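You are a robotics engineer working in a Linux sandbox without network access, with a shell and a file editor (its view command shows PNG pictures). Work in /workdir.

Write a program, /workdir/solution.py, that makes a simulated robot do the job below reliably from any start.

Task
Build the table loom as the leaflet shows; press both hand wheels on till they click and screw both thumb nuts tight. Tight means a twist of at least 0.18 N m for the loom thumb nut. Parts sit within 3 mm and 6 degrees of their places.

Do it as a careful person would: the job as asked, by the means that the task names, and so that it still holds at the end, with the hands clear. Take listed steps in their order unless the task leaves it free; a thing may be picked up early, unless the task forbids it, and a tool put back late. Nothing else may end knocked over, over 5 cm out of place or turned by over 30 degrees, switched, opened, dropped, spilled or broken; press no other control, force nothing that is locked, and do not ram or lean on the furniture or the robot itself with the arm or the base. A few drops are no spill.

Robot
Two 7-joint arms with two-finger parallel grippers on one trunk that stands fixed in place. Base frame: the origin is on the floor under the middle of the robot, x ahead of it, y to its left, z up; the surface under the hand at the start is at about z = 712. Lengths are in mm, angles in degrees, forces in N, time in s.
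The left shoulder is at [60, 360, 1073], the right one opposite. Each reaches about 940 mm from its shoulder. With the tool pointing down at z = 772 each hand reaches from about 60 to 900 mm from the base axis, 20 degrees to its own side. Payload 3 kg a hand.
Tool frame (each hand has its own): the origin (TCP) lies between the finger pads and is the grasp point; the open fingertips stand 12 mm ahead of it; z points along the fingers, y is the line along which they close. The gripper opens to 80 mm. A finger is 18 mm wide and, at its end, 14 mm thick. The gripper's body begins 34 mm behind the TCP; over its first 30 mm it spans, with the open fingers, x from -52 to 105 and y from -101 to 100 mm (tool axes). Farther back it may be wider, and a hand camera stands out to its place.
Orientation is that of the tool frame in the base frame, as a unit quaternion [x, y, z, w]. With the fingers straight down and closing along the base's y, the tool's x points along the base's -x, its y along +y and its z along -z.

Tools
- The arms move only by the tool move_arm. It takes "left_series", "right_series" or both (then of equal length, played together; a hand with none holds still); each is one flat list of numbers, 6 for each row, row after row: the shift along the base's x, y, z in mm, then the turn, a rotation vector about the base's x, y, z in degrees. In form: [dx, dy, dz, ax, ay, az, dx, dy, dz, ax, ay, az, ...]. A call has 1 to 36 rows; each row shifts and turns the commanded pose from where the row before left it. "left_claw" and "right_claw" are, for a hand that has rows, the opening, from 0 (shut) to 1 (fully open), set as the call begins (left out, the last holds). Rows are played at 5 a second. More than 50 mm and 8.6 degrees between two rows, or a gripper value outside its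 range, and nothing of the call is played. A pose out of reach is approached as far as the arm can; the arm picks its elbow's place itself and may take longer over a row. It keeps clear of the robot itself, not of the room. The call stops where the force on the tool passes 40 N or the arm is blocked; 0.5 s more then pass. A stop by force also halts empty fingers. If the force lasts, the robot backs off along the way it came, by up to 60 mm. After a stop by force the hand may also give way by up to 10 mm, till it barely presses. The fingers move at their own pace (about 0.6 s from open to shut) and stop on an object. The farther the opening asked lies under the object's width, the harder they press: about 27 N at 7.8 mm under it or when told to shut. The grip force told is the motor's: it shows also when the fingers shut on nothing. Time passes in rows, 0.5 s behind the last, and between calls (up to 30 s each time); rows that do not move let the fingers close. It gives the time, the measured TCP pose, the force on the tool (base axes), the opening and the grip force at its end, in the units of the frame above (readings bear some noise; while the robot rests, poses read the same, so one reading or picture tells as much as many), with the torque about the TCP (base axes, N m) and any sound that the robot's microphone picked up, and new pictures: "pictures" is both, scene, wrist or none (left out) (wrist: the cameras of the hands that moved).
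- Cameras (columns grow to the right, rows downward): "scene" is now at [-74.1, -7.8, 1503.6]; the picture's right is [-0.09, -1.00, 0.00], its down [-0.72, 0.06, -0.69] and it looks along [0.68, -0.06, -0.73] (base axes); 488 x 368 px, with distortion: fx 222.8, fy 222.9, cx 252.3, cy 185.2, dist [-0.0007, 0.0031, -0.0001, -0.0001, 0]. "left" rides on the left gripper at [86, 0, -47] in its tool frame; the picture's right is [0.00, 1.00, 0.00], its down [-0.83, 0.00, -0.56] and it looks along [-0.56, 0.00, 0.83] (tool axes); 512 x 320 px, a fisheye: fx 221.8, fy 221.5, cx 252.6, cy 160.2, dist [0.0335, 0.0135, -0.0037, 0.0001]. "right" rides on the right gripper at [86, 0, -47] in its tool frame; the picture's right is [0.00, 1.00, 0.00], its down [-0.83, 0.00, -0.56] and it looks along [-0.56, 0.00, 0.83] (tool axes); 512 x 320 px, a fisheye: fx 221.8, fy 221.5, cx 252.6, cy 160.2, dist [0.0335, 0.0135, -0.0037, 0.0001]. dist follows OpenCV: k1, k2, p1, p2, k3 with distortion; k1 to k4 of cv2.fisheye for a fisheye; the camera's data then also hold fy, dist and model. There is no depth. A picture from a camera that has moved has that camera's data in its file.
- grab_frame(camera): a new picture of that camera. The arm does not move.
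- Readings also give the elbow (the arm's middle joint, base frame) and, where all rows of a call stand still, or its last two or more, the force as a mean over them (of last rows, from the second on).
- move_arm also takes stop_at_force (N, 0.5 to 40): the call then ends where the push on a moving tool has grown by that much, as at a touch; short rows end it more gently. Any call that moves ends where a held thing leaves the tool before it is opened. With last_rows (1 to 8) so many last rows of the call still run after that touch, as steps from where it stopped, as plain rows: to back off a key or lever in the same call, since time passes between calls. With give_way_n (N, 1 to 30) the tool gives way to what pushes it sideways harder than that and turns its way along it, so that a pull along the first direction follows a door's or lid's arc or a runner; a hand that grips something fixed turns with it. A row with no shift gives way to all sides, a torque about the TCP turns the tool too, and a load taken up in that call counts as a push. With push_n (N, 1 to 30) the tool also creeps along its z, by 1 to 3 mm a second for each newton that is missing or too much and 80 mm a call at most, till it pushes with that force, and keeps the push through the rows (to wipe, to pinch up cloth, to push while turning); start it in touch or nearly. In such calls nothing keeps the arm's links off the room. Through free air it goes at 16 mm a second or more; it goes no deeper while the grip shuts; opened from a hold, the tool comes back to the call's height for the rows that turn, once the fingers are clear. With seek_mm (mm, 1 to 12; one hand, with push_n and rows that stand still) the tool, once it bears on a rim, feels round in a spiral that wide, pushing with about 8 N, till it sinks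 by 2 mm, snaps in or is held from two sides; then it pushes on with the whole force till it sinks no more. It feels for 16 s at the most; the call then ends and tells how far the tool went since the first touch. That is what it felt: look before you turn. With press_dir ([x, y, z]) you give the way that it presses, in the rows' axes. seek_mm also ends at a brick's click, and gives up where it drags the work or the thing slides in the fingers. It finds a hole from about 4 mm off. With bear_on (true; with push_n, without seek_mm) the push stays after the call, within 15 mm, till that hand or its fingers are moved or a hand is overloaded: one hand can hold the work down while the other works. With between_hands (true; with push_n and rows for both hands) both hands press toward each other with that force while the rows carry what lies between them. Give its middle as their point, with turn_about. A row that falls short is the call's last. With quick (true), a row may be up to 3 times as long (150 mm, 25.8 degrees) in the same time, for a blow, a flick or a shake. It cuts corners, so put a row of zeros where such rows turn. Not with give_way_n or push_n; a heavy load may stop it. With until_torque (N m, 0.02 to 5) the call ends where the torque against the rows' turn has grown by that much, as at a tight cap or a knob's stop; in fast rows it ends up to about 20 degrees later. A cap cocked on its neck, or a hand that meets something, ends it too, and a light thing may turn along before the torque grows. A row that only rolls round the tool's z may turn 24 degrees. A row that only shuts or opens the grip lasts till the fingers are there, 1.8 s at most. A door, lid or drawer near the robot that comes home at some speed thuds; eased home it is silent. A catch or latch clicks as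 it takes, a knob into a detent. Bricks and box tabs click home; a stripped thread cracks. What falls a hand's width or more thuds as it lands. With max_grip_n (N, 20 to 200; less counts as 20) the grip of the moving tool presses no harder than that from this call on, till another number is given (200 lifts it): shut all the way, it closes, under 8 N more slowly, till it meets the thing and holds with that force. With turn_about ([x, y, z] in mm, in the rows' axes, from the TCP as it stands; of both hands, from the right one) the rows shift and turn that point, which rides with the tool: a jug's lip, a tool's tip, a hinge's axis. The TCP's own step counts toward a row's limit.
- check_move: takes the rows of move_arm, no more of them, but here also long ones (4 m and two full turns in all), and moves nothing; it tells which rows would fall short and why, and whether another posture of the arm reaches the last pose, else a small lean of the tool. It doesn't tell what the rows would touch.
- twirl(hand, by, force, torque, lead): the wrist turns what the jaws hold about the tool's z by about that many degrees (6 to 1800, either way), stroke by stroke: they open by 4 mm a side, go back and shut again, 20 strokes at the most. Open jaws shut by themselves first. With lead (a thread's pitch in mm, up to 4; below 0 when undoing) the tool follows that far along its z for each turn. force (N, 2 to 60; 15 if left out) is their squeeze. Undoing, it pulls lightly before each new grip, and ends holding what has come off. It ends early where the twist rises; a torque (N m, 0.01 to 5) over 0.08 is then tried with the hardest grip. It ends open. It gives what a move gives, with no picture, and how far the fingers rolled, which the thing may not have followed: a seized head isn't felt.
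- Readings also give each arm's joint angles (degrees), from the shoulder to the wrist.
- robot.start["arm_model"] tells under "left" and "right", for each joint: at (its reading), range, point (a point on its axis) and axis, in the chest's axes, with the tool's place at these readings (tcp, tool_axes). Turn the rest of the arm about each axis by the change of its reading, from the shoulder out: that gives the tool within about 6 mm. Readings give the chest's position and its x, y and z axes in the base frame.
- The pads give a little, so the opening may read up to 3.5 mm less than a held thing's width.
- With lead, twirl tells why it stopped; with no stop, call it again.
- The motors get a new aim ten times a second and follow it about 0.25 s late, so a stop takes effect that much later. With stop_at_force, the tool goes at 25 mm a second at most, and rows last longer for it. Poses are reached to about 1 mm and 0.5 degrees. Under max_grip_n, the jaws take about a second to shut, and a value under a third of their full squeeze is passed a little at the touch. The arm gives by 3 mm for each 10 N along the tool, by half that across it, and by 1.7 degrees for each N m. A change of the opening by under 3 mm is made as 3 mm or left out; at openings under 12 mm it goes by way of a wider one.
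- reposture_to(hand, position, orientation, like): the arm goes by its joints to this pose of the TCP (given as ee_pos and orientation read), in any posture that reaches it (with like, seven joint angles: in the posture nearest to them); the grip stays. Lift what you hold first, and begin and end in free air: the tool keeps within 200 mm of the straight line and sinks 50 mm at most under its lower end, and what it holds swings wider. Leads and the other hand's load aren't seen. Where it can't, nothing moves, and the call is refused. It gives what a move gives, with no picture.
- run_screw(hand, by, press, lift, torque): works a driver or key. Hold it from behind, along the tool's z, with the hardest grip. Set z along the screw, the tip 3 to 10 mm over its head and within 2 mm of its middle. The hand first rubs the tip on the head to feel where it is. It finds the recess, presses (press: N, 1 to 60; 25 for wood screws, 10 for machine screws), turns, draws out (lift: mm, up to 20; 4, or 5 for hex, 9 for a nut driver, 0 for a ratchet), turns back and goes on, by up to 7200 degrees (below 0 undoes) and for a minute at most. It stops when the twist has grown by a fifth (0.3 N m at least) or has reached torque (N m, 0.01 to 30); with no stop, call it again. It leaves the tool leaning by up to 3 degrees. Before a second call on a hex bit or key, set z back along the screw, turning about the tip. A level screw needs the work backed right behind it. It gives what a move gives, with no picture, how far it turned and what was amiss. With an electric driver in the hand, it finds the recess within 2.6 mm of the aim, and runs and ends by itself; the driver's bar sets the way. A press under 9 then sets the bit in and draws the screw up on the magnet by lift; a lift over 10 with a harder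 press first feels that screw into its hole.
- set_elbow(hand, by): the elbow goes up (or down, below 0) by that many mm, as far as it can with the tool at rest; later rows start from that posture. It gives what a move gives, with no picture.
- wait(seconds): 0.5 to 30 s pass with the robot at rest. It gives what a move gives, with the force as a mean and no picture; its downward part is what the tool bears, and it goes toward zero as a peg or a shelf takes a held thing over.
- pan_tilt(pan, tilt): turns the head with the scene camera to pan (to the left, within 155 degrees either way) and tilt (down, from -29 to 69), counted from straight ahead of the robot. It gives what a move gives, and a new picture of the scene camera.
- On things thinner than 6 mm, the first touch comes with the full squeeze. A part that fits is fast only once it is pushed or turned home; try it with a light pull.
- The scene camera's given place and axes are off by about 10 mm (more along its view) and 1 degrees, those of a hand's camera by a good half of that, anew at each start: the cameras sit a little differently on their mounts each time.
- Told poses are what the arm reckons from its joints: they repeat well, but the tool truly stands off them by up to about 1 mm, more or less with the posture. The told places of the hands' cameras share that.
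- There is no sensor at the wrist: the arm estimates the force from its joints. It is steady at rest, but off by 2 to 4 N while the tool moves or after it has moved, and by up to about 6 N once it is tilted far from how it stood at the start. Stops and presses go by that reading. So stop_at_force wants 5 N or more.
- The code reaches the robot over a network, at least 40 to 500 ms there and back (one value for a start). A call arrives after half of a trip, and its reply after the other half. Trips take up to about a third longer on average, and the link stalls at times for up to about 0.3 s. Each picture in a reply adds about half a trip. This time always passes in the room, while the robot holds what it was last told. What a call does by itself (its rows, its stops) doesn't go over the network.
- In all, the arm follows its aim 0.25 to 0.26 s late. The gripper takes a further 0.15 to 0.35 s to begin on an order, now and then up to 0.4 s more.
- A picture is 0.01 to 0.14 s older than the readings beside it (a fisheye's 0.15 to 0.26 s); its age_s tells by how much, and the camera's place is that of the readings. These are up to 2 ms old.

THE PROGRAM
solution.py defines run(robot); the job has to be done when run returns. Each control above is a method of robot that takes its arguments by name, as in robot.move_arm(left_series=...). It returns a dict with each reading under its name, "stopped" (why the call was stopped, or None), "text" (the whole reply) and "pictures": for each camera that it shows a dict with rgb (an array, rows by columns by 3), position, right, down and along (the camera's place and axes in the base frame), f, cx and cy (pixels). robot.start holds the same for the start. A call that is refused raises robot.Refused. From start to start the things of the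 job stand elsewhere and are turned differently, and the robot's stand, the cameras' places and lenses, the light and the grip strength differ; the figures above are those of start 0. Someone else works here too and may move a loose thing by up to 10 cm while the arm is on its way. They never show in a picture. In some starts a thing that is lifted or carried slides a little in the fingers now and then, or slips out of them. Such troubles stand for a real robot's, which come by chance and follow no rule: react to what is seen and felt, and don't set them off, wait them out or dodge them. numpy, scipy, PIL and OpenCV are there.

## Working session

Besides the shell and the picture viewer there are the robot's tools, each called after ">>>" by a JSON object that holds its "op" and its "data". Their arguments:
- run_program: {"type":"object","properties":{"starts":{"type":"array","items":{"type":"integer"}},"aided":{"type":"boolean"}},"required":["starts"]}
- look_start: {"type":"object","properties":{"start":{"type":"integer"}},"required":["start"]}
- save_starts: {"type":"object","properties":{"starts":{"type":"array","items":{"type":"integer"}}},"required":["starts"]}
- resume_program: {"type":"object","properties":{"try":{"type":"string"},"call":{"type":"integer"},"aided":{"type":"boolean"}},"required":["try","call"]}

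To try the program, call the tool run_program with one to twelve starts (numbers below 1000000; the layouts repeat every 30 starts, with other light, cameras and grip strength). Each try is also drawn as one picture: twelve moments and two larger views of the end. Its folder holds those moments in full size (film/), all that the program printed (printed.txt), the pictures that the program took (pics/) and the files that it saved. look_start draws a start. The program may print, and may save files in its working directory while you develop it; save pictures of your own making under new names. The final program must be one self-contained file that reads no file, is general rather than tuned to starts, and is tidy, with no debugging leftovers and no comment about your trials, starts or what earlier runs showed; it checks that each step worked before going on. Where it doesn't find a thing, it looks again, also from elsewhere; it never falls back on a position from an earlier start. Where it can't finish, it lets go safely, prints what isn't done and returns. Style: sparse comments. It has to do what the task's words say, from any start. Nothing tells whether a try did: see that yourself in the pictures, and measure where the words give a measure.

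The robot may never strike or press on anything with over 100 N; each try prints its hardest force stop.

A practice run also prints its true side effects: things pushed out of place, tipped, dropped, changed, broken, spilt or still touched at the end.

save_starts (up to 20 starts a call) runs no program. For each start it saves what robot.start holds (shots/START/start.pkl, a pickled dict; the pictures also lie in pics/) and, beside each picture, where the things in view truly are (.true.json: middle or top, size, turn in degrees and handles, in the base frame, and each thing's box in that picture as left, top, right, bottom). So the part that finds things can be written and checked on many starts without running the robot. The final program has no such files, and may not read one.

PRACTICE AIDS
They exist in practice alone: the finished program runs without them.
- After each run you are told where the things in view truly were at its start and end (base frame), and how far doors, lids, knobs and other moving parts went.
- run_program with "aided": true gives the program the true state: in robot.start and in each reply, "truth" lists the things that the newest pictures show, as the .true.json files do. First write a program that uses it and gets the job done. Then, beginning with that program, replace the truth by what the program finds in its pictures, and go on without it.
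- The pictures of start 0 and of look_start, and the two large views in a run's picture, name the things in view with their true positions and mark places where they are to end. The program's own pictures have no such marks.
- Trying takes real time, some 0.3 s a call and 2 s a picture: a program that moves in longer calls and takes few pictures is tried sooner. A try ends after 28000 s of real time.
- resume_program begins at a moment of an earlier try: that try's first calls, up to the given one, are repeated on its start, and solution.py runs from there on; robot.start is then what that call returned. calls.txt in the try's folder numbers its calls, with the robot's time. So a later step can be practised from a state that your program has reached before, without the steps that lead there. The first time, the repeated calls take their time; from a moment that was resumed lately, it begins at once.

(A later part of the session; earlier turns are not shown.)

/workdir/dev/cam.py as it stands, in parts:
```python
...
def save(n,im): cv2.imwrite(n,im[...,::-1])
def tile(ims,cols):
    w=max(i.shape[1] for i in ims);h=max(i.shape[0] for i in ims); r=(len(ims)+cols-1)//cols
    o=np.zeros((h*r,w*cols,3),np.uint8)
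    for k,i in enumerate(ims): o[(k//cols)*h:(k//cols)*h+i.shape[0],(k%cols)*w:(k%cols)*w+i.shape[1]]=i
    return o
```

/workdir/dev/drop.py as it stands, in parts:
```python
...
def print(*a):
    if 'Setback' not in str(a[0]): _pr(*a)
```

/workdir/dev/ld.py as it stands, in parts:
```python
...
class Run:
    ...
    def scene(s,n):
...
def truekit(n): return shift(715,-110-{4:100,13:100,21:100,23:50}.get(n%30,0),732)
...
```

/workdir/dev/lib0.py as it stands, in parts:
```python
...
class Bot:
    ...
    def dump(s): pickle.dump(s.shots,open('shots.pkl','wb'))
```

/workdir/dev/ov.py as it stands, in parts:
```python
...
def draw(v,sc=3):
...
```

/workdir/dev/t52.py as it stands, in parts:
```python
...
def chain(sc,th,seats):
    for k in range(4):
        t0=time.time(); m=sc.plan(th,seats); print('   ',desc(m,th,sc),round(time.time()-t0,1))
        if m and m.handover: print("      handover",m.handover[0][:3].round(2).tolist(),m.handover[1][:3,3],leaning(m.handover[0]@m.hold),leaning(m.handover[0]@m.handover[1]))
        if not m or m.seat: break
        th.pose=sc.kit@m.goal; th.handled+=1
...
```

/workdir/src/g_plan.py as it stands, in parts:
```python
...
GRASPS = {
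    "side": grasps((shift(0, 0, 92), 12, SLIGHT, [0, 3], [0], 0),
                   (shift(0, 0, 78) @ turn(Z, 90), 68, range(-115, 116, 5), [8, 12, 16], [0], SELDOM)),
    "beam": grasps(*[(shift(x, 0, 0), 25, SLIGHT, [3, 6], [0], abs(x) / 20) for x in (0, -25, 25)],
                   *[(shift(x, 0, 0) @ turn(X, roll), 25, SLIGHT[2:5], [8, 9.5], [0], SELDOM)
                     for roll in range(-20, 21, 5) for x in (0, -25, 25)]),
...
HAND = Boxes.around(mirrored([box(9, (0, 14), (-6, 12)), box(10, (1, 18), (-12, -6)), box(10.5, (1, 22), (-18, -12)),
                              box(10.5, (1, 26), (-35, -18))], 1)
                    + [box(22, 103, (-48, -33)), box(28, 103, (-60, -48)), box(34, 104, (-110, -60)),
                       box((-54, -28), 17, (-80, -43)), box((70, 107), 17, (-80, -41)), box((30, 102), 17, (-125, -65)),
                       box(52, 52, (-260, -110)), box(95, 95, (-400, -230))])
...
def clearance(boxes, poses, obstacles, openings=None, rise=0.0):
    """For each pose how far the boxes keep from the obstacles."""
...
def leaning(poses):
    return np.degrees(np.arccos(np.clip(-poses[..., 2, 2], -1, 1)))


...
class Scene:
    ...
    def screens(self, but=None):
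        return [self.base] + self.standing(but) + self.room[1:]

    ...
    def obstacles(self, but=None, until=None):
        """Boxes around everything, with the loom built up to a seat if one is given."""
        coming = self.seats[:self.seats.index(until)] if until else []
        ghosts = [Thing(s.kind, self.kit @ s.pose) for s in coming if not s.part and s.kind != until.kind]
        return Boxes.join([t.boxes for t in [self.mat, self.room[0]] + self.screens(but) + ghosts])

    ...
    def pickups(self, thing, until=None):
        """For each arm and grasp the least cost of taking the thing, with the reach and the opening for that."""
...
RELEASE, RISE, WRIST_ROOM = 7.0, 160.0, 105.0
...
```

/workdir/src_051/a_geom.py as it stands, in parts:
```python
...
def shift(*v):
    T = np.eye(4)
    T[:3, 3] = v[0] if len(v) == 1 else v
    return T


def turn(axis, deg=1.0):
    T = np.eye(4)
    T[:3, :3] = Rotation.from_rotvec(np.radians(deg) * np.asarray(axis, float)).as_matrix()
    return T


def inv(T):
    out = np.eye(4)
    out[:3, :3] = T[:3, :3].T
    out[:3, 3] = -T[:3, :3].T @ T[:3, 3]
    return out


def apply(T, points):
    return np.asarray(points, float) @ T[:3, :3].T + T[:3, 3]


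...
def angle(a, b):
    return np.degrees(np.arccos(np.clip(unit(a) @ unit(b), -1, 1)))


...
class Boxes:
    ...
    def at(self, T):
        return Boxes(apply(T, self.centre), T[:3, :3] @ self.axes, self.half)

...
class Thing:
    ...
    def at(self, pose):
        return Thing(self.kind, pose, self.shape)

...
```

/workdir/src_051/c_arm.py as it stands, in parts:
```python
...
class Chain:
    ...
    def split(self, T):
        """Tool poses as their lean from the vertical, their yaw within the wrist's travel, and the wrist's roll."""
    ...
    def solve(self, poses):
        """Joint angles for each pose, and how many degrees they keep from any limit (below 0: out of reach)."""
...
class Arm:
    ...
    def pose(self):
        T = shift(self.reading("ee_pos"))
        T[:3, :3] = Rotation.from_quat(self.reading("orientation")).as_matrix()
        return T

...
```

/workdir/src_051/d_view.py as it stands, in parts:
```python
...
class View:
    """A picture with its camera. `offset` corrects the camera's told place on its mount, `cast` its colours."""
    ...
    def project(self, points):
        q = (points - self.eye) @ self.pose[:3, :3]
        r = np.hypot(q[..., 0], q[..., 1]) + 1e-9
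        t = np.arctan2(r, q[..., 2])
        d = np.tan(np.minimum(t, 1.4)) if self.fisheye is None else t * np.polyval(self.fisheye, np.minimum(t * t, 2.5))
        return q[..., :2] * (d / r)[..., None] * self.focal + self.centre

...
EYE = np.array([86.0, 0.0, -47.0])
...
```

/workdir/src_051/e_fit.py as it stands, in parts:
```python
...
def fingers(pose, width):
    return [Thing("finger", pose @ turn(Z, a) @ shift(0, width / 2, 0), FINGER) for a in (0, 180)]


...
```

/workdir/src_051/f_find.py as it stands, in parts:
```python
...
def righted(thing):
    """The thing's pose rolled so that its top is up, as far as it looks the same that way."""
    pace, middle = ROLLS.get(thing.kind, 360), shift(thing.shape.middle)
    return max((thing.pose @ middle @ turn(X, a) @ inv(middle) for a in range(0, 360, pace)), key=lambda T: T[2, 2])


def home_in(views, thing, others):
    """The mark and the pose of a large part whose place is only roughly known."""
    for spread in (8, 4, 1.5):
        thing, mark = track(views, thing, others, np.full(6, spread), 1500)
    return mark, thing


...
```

View /workdir/tmp/v.png

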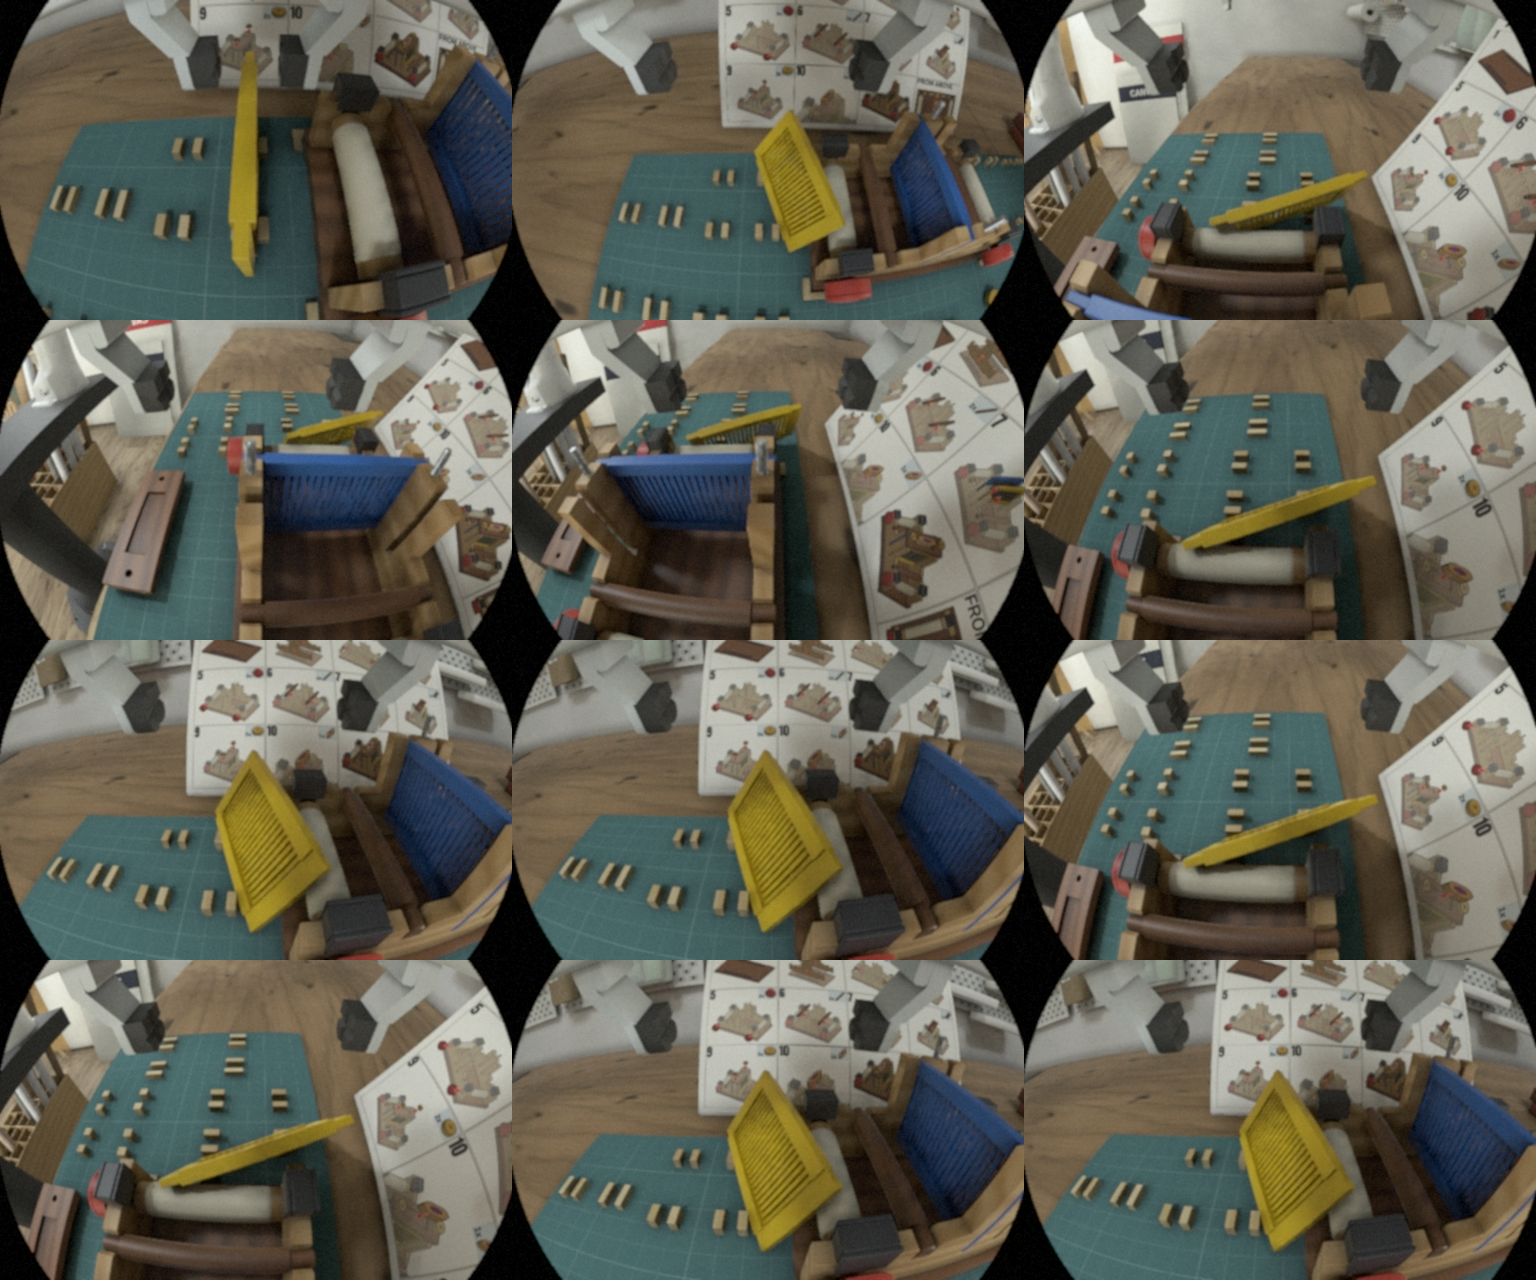

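```bash
cd /workdir && export OMP_NUM_THREADS=1 OPENBLAS_NUM_THREADS=1 && time python3 dev/fake.py 051_start227 564 13 && sed -n 540,570p runs/051_start227/calls.txt | tr '\n' ';' && cat dev/t49.py | head -40
```

```text
8 0.6068854495503541 [ 714.91 -110.75  733.15]
8 0.5749593933145369 [ 713.93 -109.78  733.03]
540 1103.0 s move_arm;541 1103.3 s grab_frame;542 1107.6 s move_arm;543 1108.0 s grab_frame;544 1109.8 s move_arm;545 1110.1 s grab_frame;546 1114.4 s move_arm;547 1114.7 s grab_frame;548 1116.6 s move_arm;549 1116.9 s grab_frame;550 1121.2 s move_arm;551 1121.5 s grab_frame;552 1123.3 s move_arm;553 1123.7 s grab_frame;554 1128.0 s move_arm;555 1128.3 s grab_frame;556 1130.1 s move_arm;557 1130.5 s grab_frame;558 1134.7 s move_arm;559 1135.1 s grab_frame;560 1136.9 s move_arm;561 1137.2 s grab_frame;562 1141.5 s move_arm;563 1141.9 s grab_frame;564 1143.7 s move_arm;565 1144.0 s grab_frame;566 1148.3 s move_arm;567 1148.6 s grab_frame;568 1150.5 s move_arm;569 1150.8 s grab_frame;570 1155.1 s move_arm;exec(open('/workdir/dev/ld.py').read())
def noways(pat):
    for d in sorted(glob.glob('runs/'+pat)):
        if not os.path.exists(d+'/log.txt') or not os.path.exists(d+'/snaps.pkl'): continue
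        L=open(d+'/log.txt').read().split('\n'); seen=[]
        for i,l in enumerate(L):
            if 'TROUBLE no way to take' in l:
                c=[x for x in L[:i] if ' carry ' in x][-1]; kind=l.split('take the ')[1].strip()
                ins=[x for x in L[:i] if ('inspect -> '+kind in x or ' carry '+kind in x)][-1]
                p=np.array(re.search(r'\[(.*?)\]',ins)[1].split(),float)
                if any(k==kind and norm(p-q)<10 for k,q in seen): continue
                nxt=[x for x in L[i:] if '=====' in x][:1]
                if not nxt: continue
                seen.append((kind,p)); yield d[5:],kind,p,int(nxt[0].split()[0])
def state_scene(d,n):
    R=Run(d); st=pickle.load(open(R.d+'/snaps.pkl','rb'))[1][n]; R.S[-1]=dict(state=st,arm='left'); return R.scene(-1)
if __name__=='__main__':
  for d,kind,p,n in noways(sys.argv[1]):
    sc=state_scene(d,n); T=[t for t in sc.parts if t.kind==kind]
    if not T: continue
    th=min(T,key=lambda t:norm(apply(inv(sc.kit),t.middle)-p)); th.setbacks=3; th.pose=righted(th)
    seats=[s for s in sc.seats if s.kind==kind and not s.part] or [s for s in sc.seats if s.kind==kind]
    print(d,n,kind,apply(inv(sc.kit),th.middle).round(),'up',th.pose[2,:3],'lift',clearance(th.shape.boxes,[shift(0,0,25)@th.pose],sc.obstacles(th),None,RISE).round(1),sc.pickups(th)[0].min().round(1),desc(sc.plan(th,seats),th,sc)[:60],flush=True)
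real	0m14.771s
user	0m14.527s
sys	0m0.212s
```

```bash
cd /workdir && export OMP_NUM_THREADS=1 OPENBLAS_NUM_THREADS=1 && cat > dev/t60.py <<'E'
exec(open('/workdir/dev/t49.py').read().split("if __name__")[0])
d='051_start227'
P=[p for p in sorted(glob.glob(f'runs/{d}/pics/*.png'),key=lambda f:int(os.path.basename(f).split('_')[0])) if 'scene' not in p and not os.path.basename(p).startswith('000')]
C=[int(l.split()[0]) for l in open(f'runs/{d}/calls.txt') if 'grab_frame' in l]
M=shift(EYE); M[:3,:3]=Rotation.from_matrix(np.array([[0,1,0],[-.83,0,-.56],[-.56,0,.83]]).T).as_matrix()
S=pickle.load(open(f'runs/{d}/snaps.pkl','rb'))[1]; S=S[list(S)[0]]
class R0(Run):
    def __init__(s): s.start=227; s.S={-1:dict(state=S,arm='left')}
sc=R0().scene(-1)
def view(name):
    f=f'runs/{d}/pics/{name}.png'; a=sc.arms['right' in name]; p=json.load(open(f[:-3]+'json')); p['rgb']=cv2.imread(f)[...,::-1]
    v=View(p,a.offset,a.cast); v.fingers=fingers(v.told@inv(M),80); return v
if __name__=='__main__':
    print(len(P),len(C),[(os.path.basename(p),c) for p,c in zip(P,C)][-46:-34])
    print([(str(s),s.done) for s in sc.seats])
E
python3 dev/t60.py
```

```text
166 166 [('542_left.png', 494), ('544_left.png', 496), ('554_left.png', 506), ('559_right.png', 510), ('566_right.png', 517), ('568_right.png', 519), ('570_right.png', 521), ('576_right.png', 527), ('582_right.png', 533), ('584_right.png', 535), ('586_right.png', 537), ('588_right.png', 539)]
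[('near side', True), ('far side', True), ('left beam', True), ('right beam', True), ('far left key', True), ('near left key', True), ('far right key', True), ('near right key', True), ('left wheel', True), ('right wheel', True), ('left rod', True), ('right rod', True), ('blue heddle', True), ('yellow heddle', False), ('bar', False), ('far nut', False), ('near nut', False), ('shuttle', False)]
```

```bash
cd /workdir && export OMP_NUM_THREADS=1 OPENBLAS_NUM_THREADS=1 && cat > dev/t61.py <<'E'
exec(open('/workdir/dev/t60.py').read().split("if __name__")[0])
th=next(t for t in sc.parts if t.kind=='yellow heddle')
V=[view(n) for n in ('566_right','568_right','582_right','584_right')]
best=[]
for a in (-10,10,20,30):
    T=shift(750,34,760)@turn(Z,22)@turn(X,a)@shift(-th.shape.middle)
    m,t=home_in(V,th.at(T),sc.screens(th)); best.append((m,t)); print(a,round(m,2),t.middle,t.pose[2,:3])
m,t=max(best,key=lambda b:b[0]); th.pose=righted(t); th.setbacks=3
print('up',th.pose[2,:3], 'lean',angle(th.pose[:3,2],Z))
save('tmp/v.png',tile([draw(v,[th],sc.screens(th),1)[::-1,::-1] for v in V],2))
obst=sc.obstacles(th)
print('lift',clearance(th.shape.boxes,[shift(0,0,25)@th.pose],obst,None,RISE), 'now',clearance(th.shape.boxes,[th.pose],obst))
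holds,w,c=GRASPS[th.kind]; P=th.pose@holds
print(leaning(P)); print(clearance(HAND,P,obst,w+7,RISE)); print([a.chain.solve(P)[1] for a in sc.arms])
print(sc.pickups(th)[0])
pickle.dump(th.pose,open('tmp/h227.pkl','wb'))
E
python3 dev/t61.py
```

```text
Traceback (most recent call last):
  File "/workdir/dev/t61.py", line 1, in <module>
    exec(open('/workdir/dev/t60.py').read().split("if __name__")[0])
    ~~~~^^^^^^^^^^^^^^^^^^^^^^^^^^^^^^^^^^^^^^^^^^^^^^^^^^^^^^^^^^^^
  File "<string>", line 1
    exec(open('/workdir/dev/t49.py').read().split("
                                                  ^
SyntaxError: unterminated string literal (detected at line 1)
```

View /workdir/tmp/v.png

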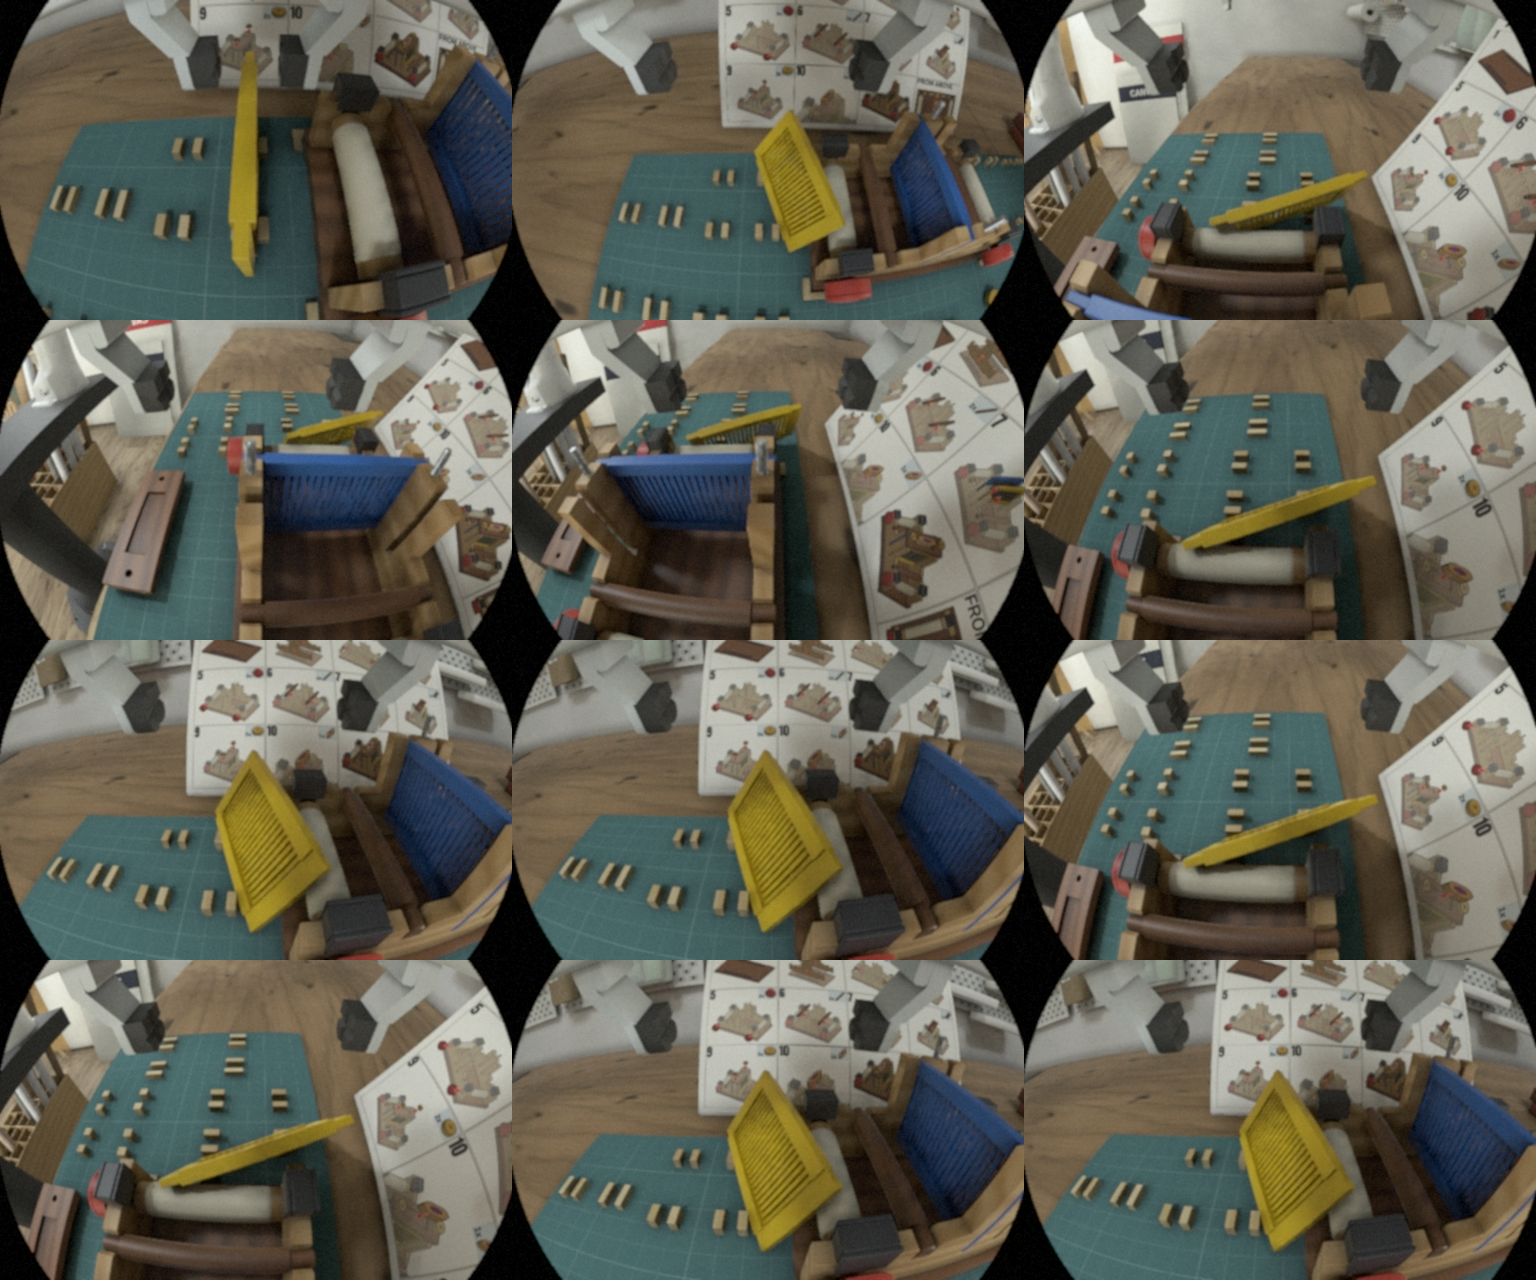

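```bash
cd /workdir && export OMP_NUM_THREADS=1 OPENBLAS_NUM_THREADS=1 && sed -i "1s/.*/exec(open('\/workdir\/dev\/ld.py').read())/" dev/t60.py && python3 dev/t61.py
```

```text
-10 0.74 [752.93  25.19 755.5 ] [0.11 0.24 0.96]
10 1.36 [748.75  34.22 761.51] [0.11 0.51 0.85]
20 0.97 [750.95  30.67 758.36] [0.11 0.4  0.91]
30 1.36 [748.75  34.22 761.51] [0.11 0.51 0.85]
up [0.11 0.51 0.85] lean 31.81519727965771
lift [12.01] now [-1.09]
[33.11 31.05 31.82 35.21 40.59 40.59 35.21 31.82 31.05 33.11]
[-12.92 -24.05 -33.21 -37.81 -46.64 -46.64 -37.81 -33.21 -24.05 -12.92]
[array([-1.  , -1.  , -1.  , -1.  ,  7.45,  7.41, -1.  , -1.  , -1.  , -1.  ]), array([-1.  ,  9.39, 19.64, 25.32, 29.02, 16.63, 15.57, 16.19,  9.39, -1.  ])]
[[inf inf inf inf inf inf inf inf inf inf]
 [inf inf inf inf inf inf inf inf inf inf]]
```

```bash
cd /workdir && for d in runs/03[4-9]_* runs/04[0-9]_* runs/05*; do f=$d/printed.txt; [ -f $f ] || continue; l=$(grep -o "lost the .*heddle\|heddle has nearly\|heddle does not" $f | sort | uniq -c | tr -s ' \n' ' '); [ -n "$l" ] && echo "${d#runs/} | $l | $(tail -1 $f | cut -c1-70)"; done; echo; for d in runs/03[4-9]_* runs/04[0-9]_* runs/05*; do f=$d/printed.txt; [ -f $f ] || continue; grep -q "Not done" $f && echo "${d#runs/} $(grep Setback $f | sort | uniq -c | sort -rn | head -1 | tr -s ' ') | $(grep 'Not done' $f | cut -c1-50)"; done
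```

```text
034_start176 |  1 heddle does not  | The loom is built.
034_start186 |  1 heddle does not  | The loom is built.
034_start188 |  3 heddle does not 1 lost the yellow heddle  | The loom is built.
034_start189 |  1 heddle does not  | The loom is built.
034_start194 |  2 heddle does not 1 lost the blue heddle  | The loom is built.
036_start203 |  1 lost the blue heddle  | Not done: far nut, near nut, shuttle.
036_start205 |  1 heddle does not  | The loom is built.
039_start218 |  1 heddle does not  | The loom is built.
043_start315 |  1 heddle does not  | The loom is built.
043_start317 |  2 heddle does not  | The loom is built.
046_start334 |  2 heddle does not  | The loom is built.
051_start226 |  1 heddle does not  | The loom is built.
051_start227 |  1 lost the blue heddle 1 lost the yellow heddle  | Not done: yellow heddle, bar, far nut, near nut, shuttle.

034_start185  19 Setback: no way to take the side. | Not done: far side, left beam, right beam, far lef
036_start200  19 Setback: no way to take the bar. | Not done: bar, far nut, near nut, shuttle.
036_start202  19 Setback: no way to take the bar. | Not done: bar, far nut, near nut, shuttle.
036_start203  19 Setback: the nut does not sit right. | Not done: far nut, near nut, shuttle.
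038_start0  | Not done: right beam, far left key, near left key,
038_start10  | Not done: right beam, far left key, near left key,
038_start11  | Not done: far side, left beam, right beam, far lef
038_start3  | Not done: right beam, far left key, near left key,
038_start7  | Not done: far side, left beam, right beam, far lef
038_start9  | Not done: far side, left beam, right beam, far lef
039_start215  22 Setback: the key is not as last seen. | Not done: far left key, left wheel, right wheel, l
039_start216  13 Setback: a key can't be found. | Not done: far right key.
039_start221  22 Setback: no way to take the key. | Not done: far left key, left wheel, right wheel, l
043_start314  19 Setback: no way to take the side. | Not done: far side, left beam, right beam, far lef
046_start327  13 Setback: the key does not go in. | Not done: far right key, near right key.
046_start330  18 Setback: no way to take the key. | Not done: far left key.
046_start337  19 Setback: no way to take the beam. | Not done: right beam, far left key, near left key,
048_start1  17 Setback: no way to take the rod. | Not done: right rod, blue heddle, yellow heddle, b
050_start1  21 Setback: no way to take the rod. | Not done: right rod, blue heddle, yellow heddle, b
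051_start227  19 Setback: no way to take the yellow heddle. | Not done: yellow heddle, bar, far nut, near nut, s
```

```bash
cd /workdir && cat dev/t38.py | head -30; cat src/f_find.py | sed -n 1,252p
```

```text
import glob,re,sys
for f in sorted(glob.glob('runs/0*_start*/log.txt')):
    if int(f[5:8])<20 or int(f[5:8]) in (22,25,26,28,29,30,31,35): continue
    L=open(f).read().split('\n'); t0=None
    for i,l in enumerate(L):
        m=re.search(r'^\s*(\d+)\s+(\S+)\s+grasp ([a-z ]+)\[(.*?)\]',l)
        if m: kind=m[3]; p0=m[4]; t0=None
        m=re.search(r'^\s*(\d+)\s+(\S+)\s+(put|set_down) ',l)
        if m and t0 is None: t0=float(m[2]); n0=int(m[1])
        if 'left the tool' in l:
            n,t=l.split()[:2]; s=[x for x in L[i:i+12] if ' search ' in x][:1]; d=[x for x in L[i:i+90] if 'inspect ->' in x and kind in x][:1]
            f2=lambda s:[round(float(x)) for x in s.split()]
            print(f[5:8],f[14:-8],kind,'dt',None if t0 is None else (round(float(t)-t0,1),int(n)-n0),f2(p0)[:2],'->',f2(re.search(r'\[(.*?)\]',s[0])[1]) if s else '', '=>',*( [f2(x) for x in re.findall(r'\[(.*?)\]',d[0])[:2]] if d else []))

# ---------------------------------------------------------------- finding loose things

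# How each kind of small thing may lie: its own direction that points up, and the yaws that tell it apart.
HALF, FULL = range(0, 180, 20), range(0, 360, 20)
RESTS = {
    "key": [(Z, HALF), (X, FULL), (Y, FULL), (unit(X + Z), FULL), (-Z, HALF)],
    "nut": [(Z, [0]), (-Z, [0]), (unit(X + 1.7 * Z), range(0, 360, 45)), (X, HALF)],
    "shuttle": [(Z, HALF), (unit(Y + 2.5 * Z), FULL), (Y, FULL), (-Z, HALF)],
    "wheel": [(Z, FULL), (X, [0]), (-X, [0])],
}
# The colours that give each kind away, how high they lie and how wide their patch is.
SIGNS = {"key": (("dark",), 14, 7), "nut": (("brass", "yellow"), 9, 7), "shuttle": (("purple",), 16, 4),
         "wheel": (("red",), 15, 9)}
ATTITUDES = Rotation.from_quat(np.random.default_rng(0).standard_normal((250, 4))).as_rotvec(degrees=True)
ROLLS = {"beam": 2, "rod": 2, "wheel": 2, "bar": 180, "blue heddle": 180, "yellow heddle": 180}


def upright(up):
    return turn(X, 180) if up @ Z < -0.999 else swing(up, Z)


def ground(points):
    """The height of the table, the mat or the base under points in the kit's frame."""
    x, y = points[..., 0], np.abs(points[..., 1])
    on_mat = (x > MAT_X[0]) & (x < MAT_X[1]) & (y < MAT_Y[1])
    return np.where((np.abs(x) < 75) & (y < 125), 0, np.where(on_mat, MAT_Z, TABLE_Z))


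def votes(views, points, colours, things):
    """For each point of a lattice the share of the views that show one of the colours there."""
    yes, total = 0, 0.3
    for view in views:
        pixels, seen = view.sees(points, things)
        weight = seen * (250 / norm(points - view.eye)) ** 2
        yes, total = yes + weight * sample(view.mask(*colours), pixels), total + weight
    return (yes / total).astype(np.float32)


def spots(kind, views, kit, things):
    """Where things of this kind may lie, the likeliest place first."""
    colours, height, size = SIGNS[kind]
    cell = 2.5
    points = lattice(np.arange(-232, 230, cell), np.arange(-520, 520, cell), 0)
    points[..., 2] = cv2.blur(ground(points), (7, 7)) + height
    points = apply(kit, points)
    share = votes(views, points, colours, things) ** 2
    blob = cv2.GaussianBlur(share, (0, 0), size / cell) - 0.7 * cv2.GaussianBlur(share, (0, 0), 3 * size / cell)
    peaks = np.argwhere((blob == cv2.dilate(blob, np.ones((15, 15)))) & (blob > 0.04))
    return sorted(((blob[i, j], points[i, j]) for i, j in peaks), key=lambda p: -p[0])


def track(views, thing, others, spread, tries=400, frame=None):
    """The thing as the views show it near its present pose, and a mark for the match (about 0 to 2)."""
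    fit = Fit(views, [thing], others, shift(thing.middle) if frame is None else frame, spread, tries)
    thing, mark = thing.at(fit.move @ thing.pose), fit.support + fit.score
    for view in views if thing.kind == "shuttle" else []:
        face = np.sign(thing.pose[:3, 2] @ (view.eye - thing.middle))
        yarn = sample(view.mask("purple"), view.project(apply(thing.pose, 8 * face * Z))[None, None]).item()
        mark += (0.4 * face * yarn - 0.3) / len(views)
    return thing, mark


def settled(thing, kit):
    """The thing laid flat on the ground, if it nearly lies so."""
    ups = [s * up for up, _ in RESTS[thing.kind] if np.abs(up).max() == 1 for s in (1, -1)]
    up = thing.pose[:3, :3] @ min(ups, key=lambda up: angle(up, thing.pose[2, :3]))
    pose = shift(thing.middle) @ swing(up, Z) @ shift(-thing.middle) @ thing.pose
    corners = apply(inv(kit) @ pose, thing.shape.corners)
    lifts = np.unique(ground(corners)) - corners[:, 2].min()
    lift = lifts[np.abs(lifts).argmin()]
    return thing.at(shift(lift * Z) @ pose) if angle(up, Z) < 12 and abs(lift) < 4 else None


def wrong_face(view, thing):
    """What a pose loses of its mark where a wheel's hole or a nut's hub is seen on the wrong face."""
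    eye = unit(apply(inv(thing.pose), view.eye))

    def reds(axis, level, radii):
        rings = apply(thing.pose, np.array([lathe(axis, (level, r)) for r in radii]))
        return np.log(sample(view.image, view.project(rings))[..., 0] + 5)

    if thing.kind == "wheel" and abs(eye[0]) > 0.3:
        hub, rim = np.median(reds(0, 8 * np.sign(eye[0]), (2, 12)), 1)
        return 0.5 * ((hub < rim - 0.27) != (eye[0] > 0))
    if thing.kind == "nut" and eye[2] > 0.4:
        return 0.25 * (np.ptp(reds(2, 6.5, np.arange(5.5, 10)), axis=0).mean() > 0.16)
    return 0


def misfit(thing, views, kit, resting=False):
    """What a pose loses of its mark for reaching into the ground, hovering instead of resting or showing a wrong face."""
    corners = apply(inv(kit) @ thing.pose, thing.shape.corners)
    depth = (np.min([ground(corners + 3 * way) for way in (X, -X, Y, -Y)], 0) - corners[:, 2]).max()
    return 0.15 * np.clip((abs(depth) if resting else depth) - 1.2, 0, 3) + sum(wrong_face(view, thing) for view in views)


def alike(a, b):
    """Whether two poses of a thing fill much the same space."""
    p, q = (apply(t.pose, t.shape.corners) for t in (a, b))
    reversed_wheel = a.kind == "wheel" and a.pose[:3, 0] @ b.pose[:3, 0] < 0
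    return norm(p[:, None] - q).min(1).max() < 0.25 * a.shape.radius and not reversed_wheel


def identify(kind, spot, views, kit, others):
    """Marks and likely poses for a thing of this kind near a spot, the best first."""
    shape, floor = SHAPES[kind], apply(kit, Z * ground(apply(inv(kit), spot)))[2]
    floor, guesses, found = floor if spot[2] < floor + 25 else spot[2] - 7, [], []
    for up, yaws in RESTS[kind]:
        row = []
        for yaw in yaws:
            pose = turn(Z, yaw) @ upright(up) @ shift(-shape.point.mean(0))
            thing = Thing(kind, shift(*spot[:2], floor - apply(pose, shape.corners)[:, 2].min()) @ pose)
            fit = Fit(views, [thing], others, shift(thing.middle), (3, 3, 2, 3, 3, 6), 300, ())
            row.append((fit.score, thing.at(fit.move @ thing.pose)))
        guesses += sorted(row, key=lambda g: -g[0])[:3]
    for _, thing in sorted(guesses, key=lambda g: -g[0])[:9]:
        thing, mark = track(views, thing, others, (1.5, 1.5, 1.5, 6, 6, 5))
        found.append((mark - 0.15 - misfit(thing, views, kit), thing))
        if thing := settled(thing, kit):
            thing, mark = track(views, thing, others, (1, 1, 0.6, 0.1, 0.1, 3))
            found.append((mark - misfit(thing, views, kit, True), thing))
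    return sorted(found, key=lambda f: -f[0])


def tumbled(kind, spot, views, kit, others):
    """Marks and poses for a small thing that lies anyhow at a spot."""
    found = [(0, Thing(kind, shift(spot) @ turn(v) @ shift(-SHAPES[kind].point.mean(0)))) for v in ATTITUDES]
    for keep, spread, rounds in ((len(found), (2.5, 2.5, 2.5, 10, 10, 10), ()), (30, (1.5, 1.5, 1.5, 7, 7, 7), ()),
                                 (8, (1.5, 1.5, 1.5, 4, 4, 4), ())):
        fits = [(Fit(views, [t], others, shift(t.middle), spread, 300, rounds), t) for _, t in found[:keep]]
        found = sorted(((fit.score, t.at(fit.move @ t.pose)) for fit, t in fits), key=lambda f: -f[0])
    found = [track(views, thing, others, (1, 1, 1, 3, 3, 3)) for _, thing in found]
    return [(mark - 0.15 - misfit(thing, views, kit), thing) for thing, mark in found]


class Looks:
    """How often each kind of thing shows each colour in some views; it tells where a lost thing has turned up."""

    KINDS = ["table", "mat", "base", "bystander", "holder", "finger", *SHAPES]
    LOW, BIN, BINS = np.array([-1.4, -2.0, 2.0]), np.array([0.025, 0.03, 0.25]), np.array([96, 100, 16])

    def __init__(self, views, scene):
        self.scene, counts = scene, np.zeros((len(self.KINDS), *self.BINS), np.float32)
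        for view in views:
            kinds, square = self.expected(view), np.ones((3, 3))
            plain = cv2.erode(kinds, square) == cv2.dilate(kinds, square)
            np.add.at(counts, (kinds[plain], *self.bins(view)[:, plain]), 1)
        self.share = gaussian_filter(counts, (0, 1, 1, 1.2)) / (counts.sum((1, 2, 3), keepdims=True) + 1)

    def bins(self, view):
        bins = np.clip((tints(view.image) - view.cast - self.LOW) / self.BIN, 0, self.BINS - 1)
        return np.moveaxis(bins, 2, 0).astype(int)

    def expected(self, view):
        """For each pixel the kind of thing that should show there."""
        kit, rays, things = self.scene.kit, view.rays(), self.scene.standing() + view.fingers
        low, high = (view.eye + rays * (kit[2, 3] + z - view.eye[2]) / np.minimum(rays[..., 2:], -0.01) for z in (MAT_Z, 0))
        level = np.maximum(ground(apply(inv(kit), low)), ground(apply(inv(kit), high)))
        kinds = np.where(level == 0, 2, ground(apply(inv(kit), low)) == MAT_Z)
        for thing in self.scene.room[1:]:
            kinds[thing.hides(view.eye, low.reshape(-1, 3), 5).reshape(kinds.shape)] = 3
        owner = view.paint(things)[1]
        return np.where(owner < 0, kinds, np.array([self.KINDS.index(t.kind) for t in things])[owner]).astype(np.uint8)

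    def evidence(self, kind, views, points):
        """For a lattice of points in the kit's frame, how much the views speak for a further thing of this kind there."""
        total, count = -0.5, 1.0
        for view in views:
            bins, kinds = self.bins(view), self.expected(view)
            own, usual = (self.share[(k, *bins)] for k in (self.KINDS.index(kind), kinds))
            odds = np.clip(np.log((own + 3e-6) / (usual + 3e-5)), -4, np.where(kinds == 3, 0, 2.5))
            pixels, seen = view.sees(apply(self.scene.kit, points), self.scene.standing())
            total, count = total + seen * sample(odds, pixels), count + seen
        return np.where(points[..., 2] > ground(points), total / count, -2)

    def sightings(self, kind, views):
        """Rough poses for a thing of this kind that lies anywhere and anyhow, the likeliest first."""
        shape, dice, cell = SHAPES[kind], np.random.default_rng(0), 4.0
        grid = np.moveaxis(np.mgrid[-240:240:cell, -520:520:cell, TABLE_Z - 2:150:cell], 0, -1)
        field = self.evidence(kind, views, grid.reshape(-1, grid.shape[2], 3)).reshape(grid.shape[:3])
        body = dice.uniform(shape.corners.min(0), shape.corners.max(0), (2000, 3))
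        body = body[shape.contains(body)][:150]
        centre = body.mean(0)

        def merit(poses):
            points = (body - centre) @ Rotation.from_quat(poses[:, 3:]).as_matrix().transpose(0, 2, 1) + poses[:, None, :3]
            index = np.moveaxis(np.rint((points - grid[0, 0, 0]) / cell).astype(int), 2, 0)
            return field.ravel()[np.ravel_multi_index(index, field.shape, mode="clip")].mean(1)

        weight = np.exp(4 * gaussian_filter(field, 1)).ravel()
        places = grid.reshape(-1, 3)[dice.choice(weight.size, 30000, p=weight / weight.sum())]
        poses = np.c_[places, unit(dice.standard_normal((len(places), 4)))]
        for keep, rounds, stride in ((1500, 12, 1.0), (300, 40, 0.5), (100, 60, 0.2)):
            poses = poses[np.argsort(-merit(poses))[:keep]]
            score = merit(poses)
            for _ in range(rounds):
                trials = poses + stride * dice.normal(0, [2 + shape.radius / 16] * 3 + [0.075] * 4, poses.shape)
                new = merit(trials)
                poses[new > score], score = trials[new > score], np.maximum(new, score)
        found = []
        for pose in poses[np.argsort(-score)[:(score > 0).sum()]]:
            R = turn(Rotation.from_quat(pose[3:]).as_rotvec(degrees=True))
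            thing = Thing(kind, self.scene.kit @ shift(pose[:3]) @ R @ shift(-centre))
            if len(found) < 8 and not any(alike(thing, t) for t in found):
                found.append(thing)
        return found


def righted(thing):
    """The thing's pose rolled so that its top is up, as far as it looks the same that way."""
    pace, middle = ROLLS.get(thing.kind, 360), shift(thing.shape.middle)
    return max((thing.pose @ middle @ turn(X, a) @ inv(middle) for a in range(0, 360, pace)), key=lambda T: T[2, 2])


def home_in(views, thing, others):
    """The mark and the pose of a large part whose place is only roughly known."""
    for spread in (8, 4, 1.5):
        thing, mark = track(views, thing, others, np.full(6, spread), 1500)
    return mark, thing


def bystanders(views, kit, things):
    """Blocks that stand for the leaflet, which leans back, and for books or the like beside the mat."""
    cell, found = 2.5, []
    floor = lattice(np.arange(-200, 400, cell), np.arange(-680, 680, cell), TABLE_Z + 4)
    off_mat = ground(floor) == TABLE_Z
    for colours, lean in ((("white", "cream", "dark"), 28), (("maroon", "red", "blue"), 0)):
        share = cv2.blur(votes(views, apply(kit, floor), colours, things), (3, 3))
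        patch = cv2.morphologyEx(((share > 0.45) & off_mat).astype(np.uint8), cv2.MORPH_CLOSE, np.ones((5, 5)))
        for outline in cv2.findContours(patch, cv2.RETR_EXTERNAL, cv2.CHAIN_APPROX_NONE)[0]:
            if cv2.contourArea(outline) * cell ** 2 < 5000:
                continue
            rim = floor[outline[:, 0, 1], outline[:, 0, 0]]
            away = heading(rim.mean(0) - np.clip(rim.mean(0), (MAT_X[0], MAT_Y[0], 0), (MAT_X[1], MAT_Y[1], 0)))
            lines = []
            for yaw in np.arange(away - 35, away + 35, 0.5):
                x = apply(turn(Z, -yaw), rim)[:, 0]
                lines += [((np.abs(x - d) < 2.5).sum(), yaw, d) for d in x.min() + np.arange(0, 50, 1.0)]
            _, yaw, distance = max(lines)
            frame = turn(Z, yaw) @ shift(distance + cell, 0, TABLE_Z)
            x, y, _ = apply(inv(frame), rim).T
            ends = y[np.abs(x) < 12].min() - 3, y[np.abs(x) < 12].max() + 3
            frame = kit @ frame @ turn(Y, lean)
            wall = lattice(np.arange(56, 300, 2.0), np.linspace(*ends, 20)[4:-4], 130)[..., ::-1]
            height = 330
            for view in [] if lean else views:
                pixels, seen = view.sees(apply(frame, wall), things)
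                clear = (seen & (sample(view.mask(*colours), pixels) < 0.3)).mean(1) > 0.8
                height = wall[clear, 0, 2].min(initial=height)
            found.append(Thing("bystander", frame, Shape([box((0 if lean else -10, 200), ends, (0, height))], 50)))
    return found
```

```bash
cd /workdir && export OMP_NUM_THREADS=1 OPENBLAS_NUM_THREADS=1 && cat > dev/t62.py <<'E'
exec(open('/workdir/dev/ld.py').read())
ims=[]
for d in sorted(glob.glob(f'runs/{sys.argv[1]}_start*')):
    n=int(d.split('start')[1]); K=truekit(n)
    P=[p for p in sorted(glob.glob(d+'/pics/*.png'),key=lambda f:int(os.path.basename(f).split('_')[0])) if 'scene' not in p][-12:]
    pts=apply(K,[(-82,100,30),(-82,-100,30),(60,0,120),(-60,0,120)])
    def mk(f):
        p=json.load(open(f[:-3]+'json')); p['rgb']=cv2.imread(f)[...,::-1]; return View(p)
    def sc(v):
        u=v.project(pts); return min(u[:,0].min()-30,482-u[:,0].max(),u[:,1].min(),320-u[:,1].max())
    v=max(map(mk,P),key=sc); im=np.ascontiguousarray((255*(v.image/255.)**.75).astype(np.uint8)[::-1,::-1])
    cv2.putText(im,str(n),(5,20),0,.7,(255,255,0),2); ims.append(im)
save('tmp/v.png',tile(ims,3))
E
python3 dev/t62.py 051
```

```text
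(no output)
```

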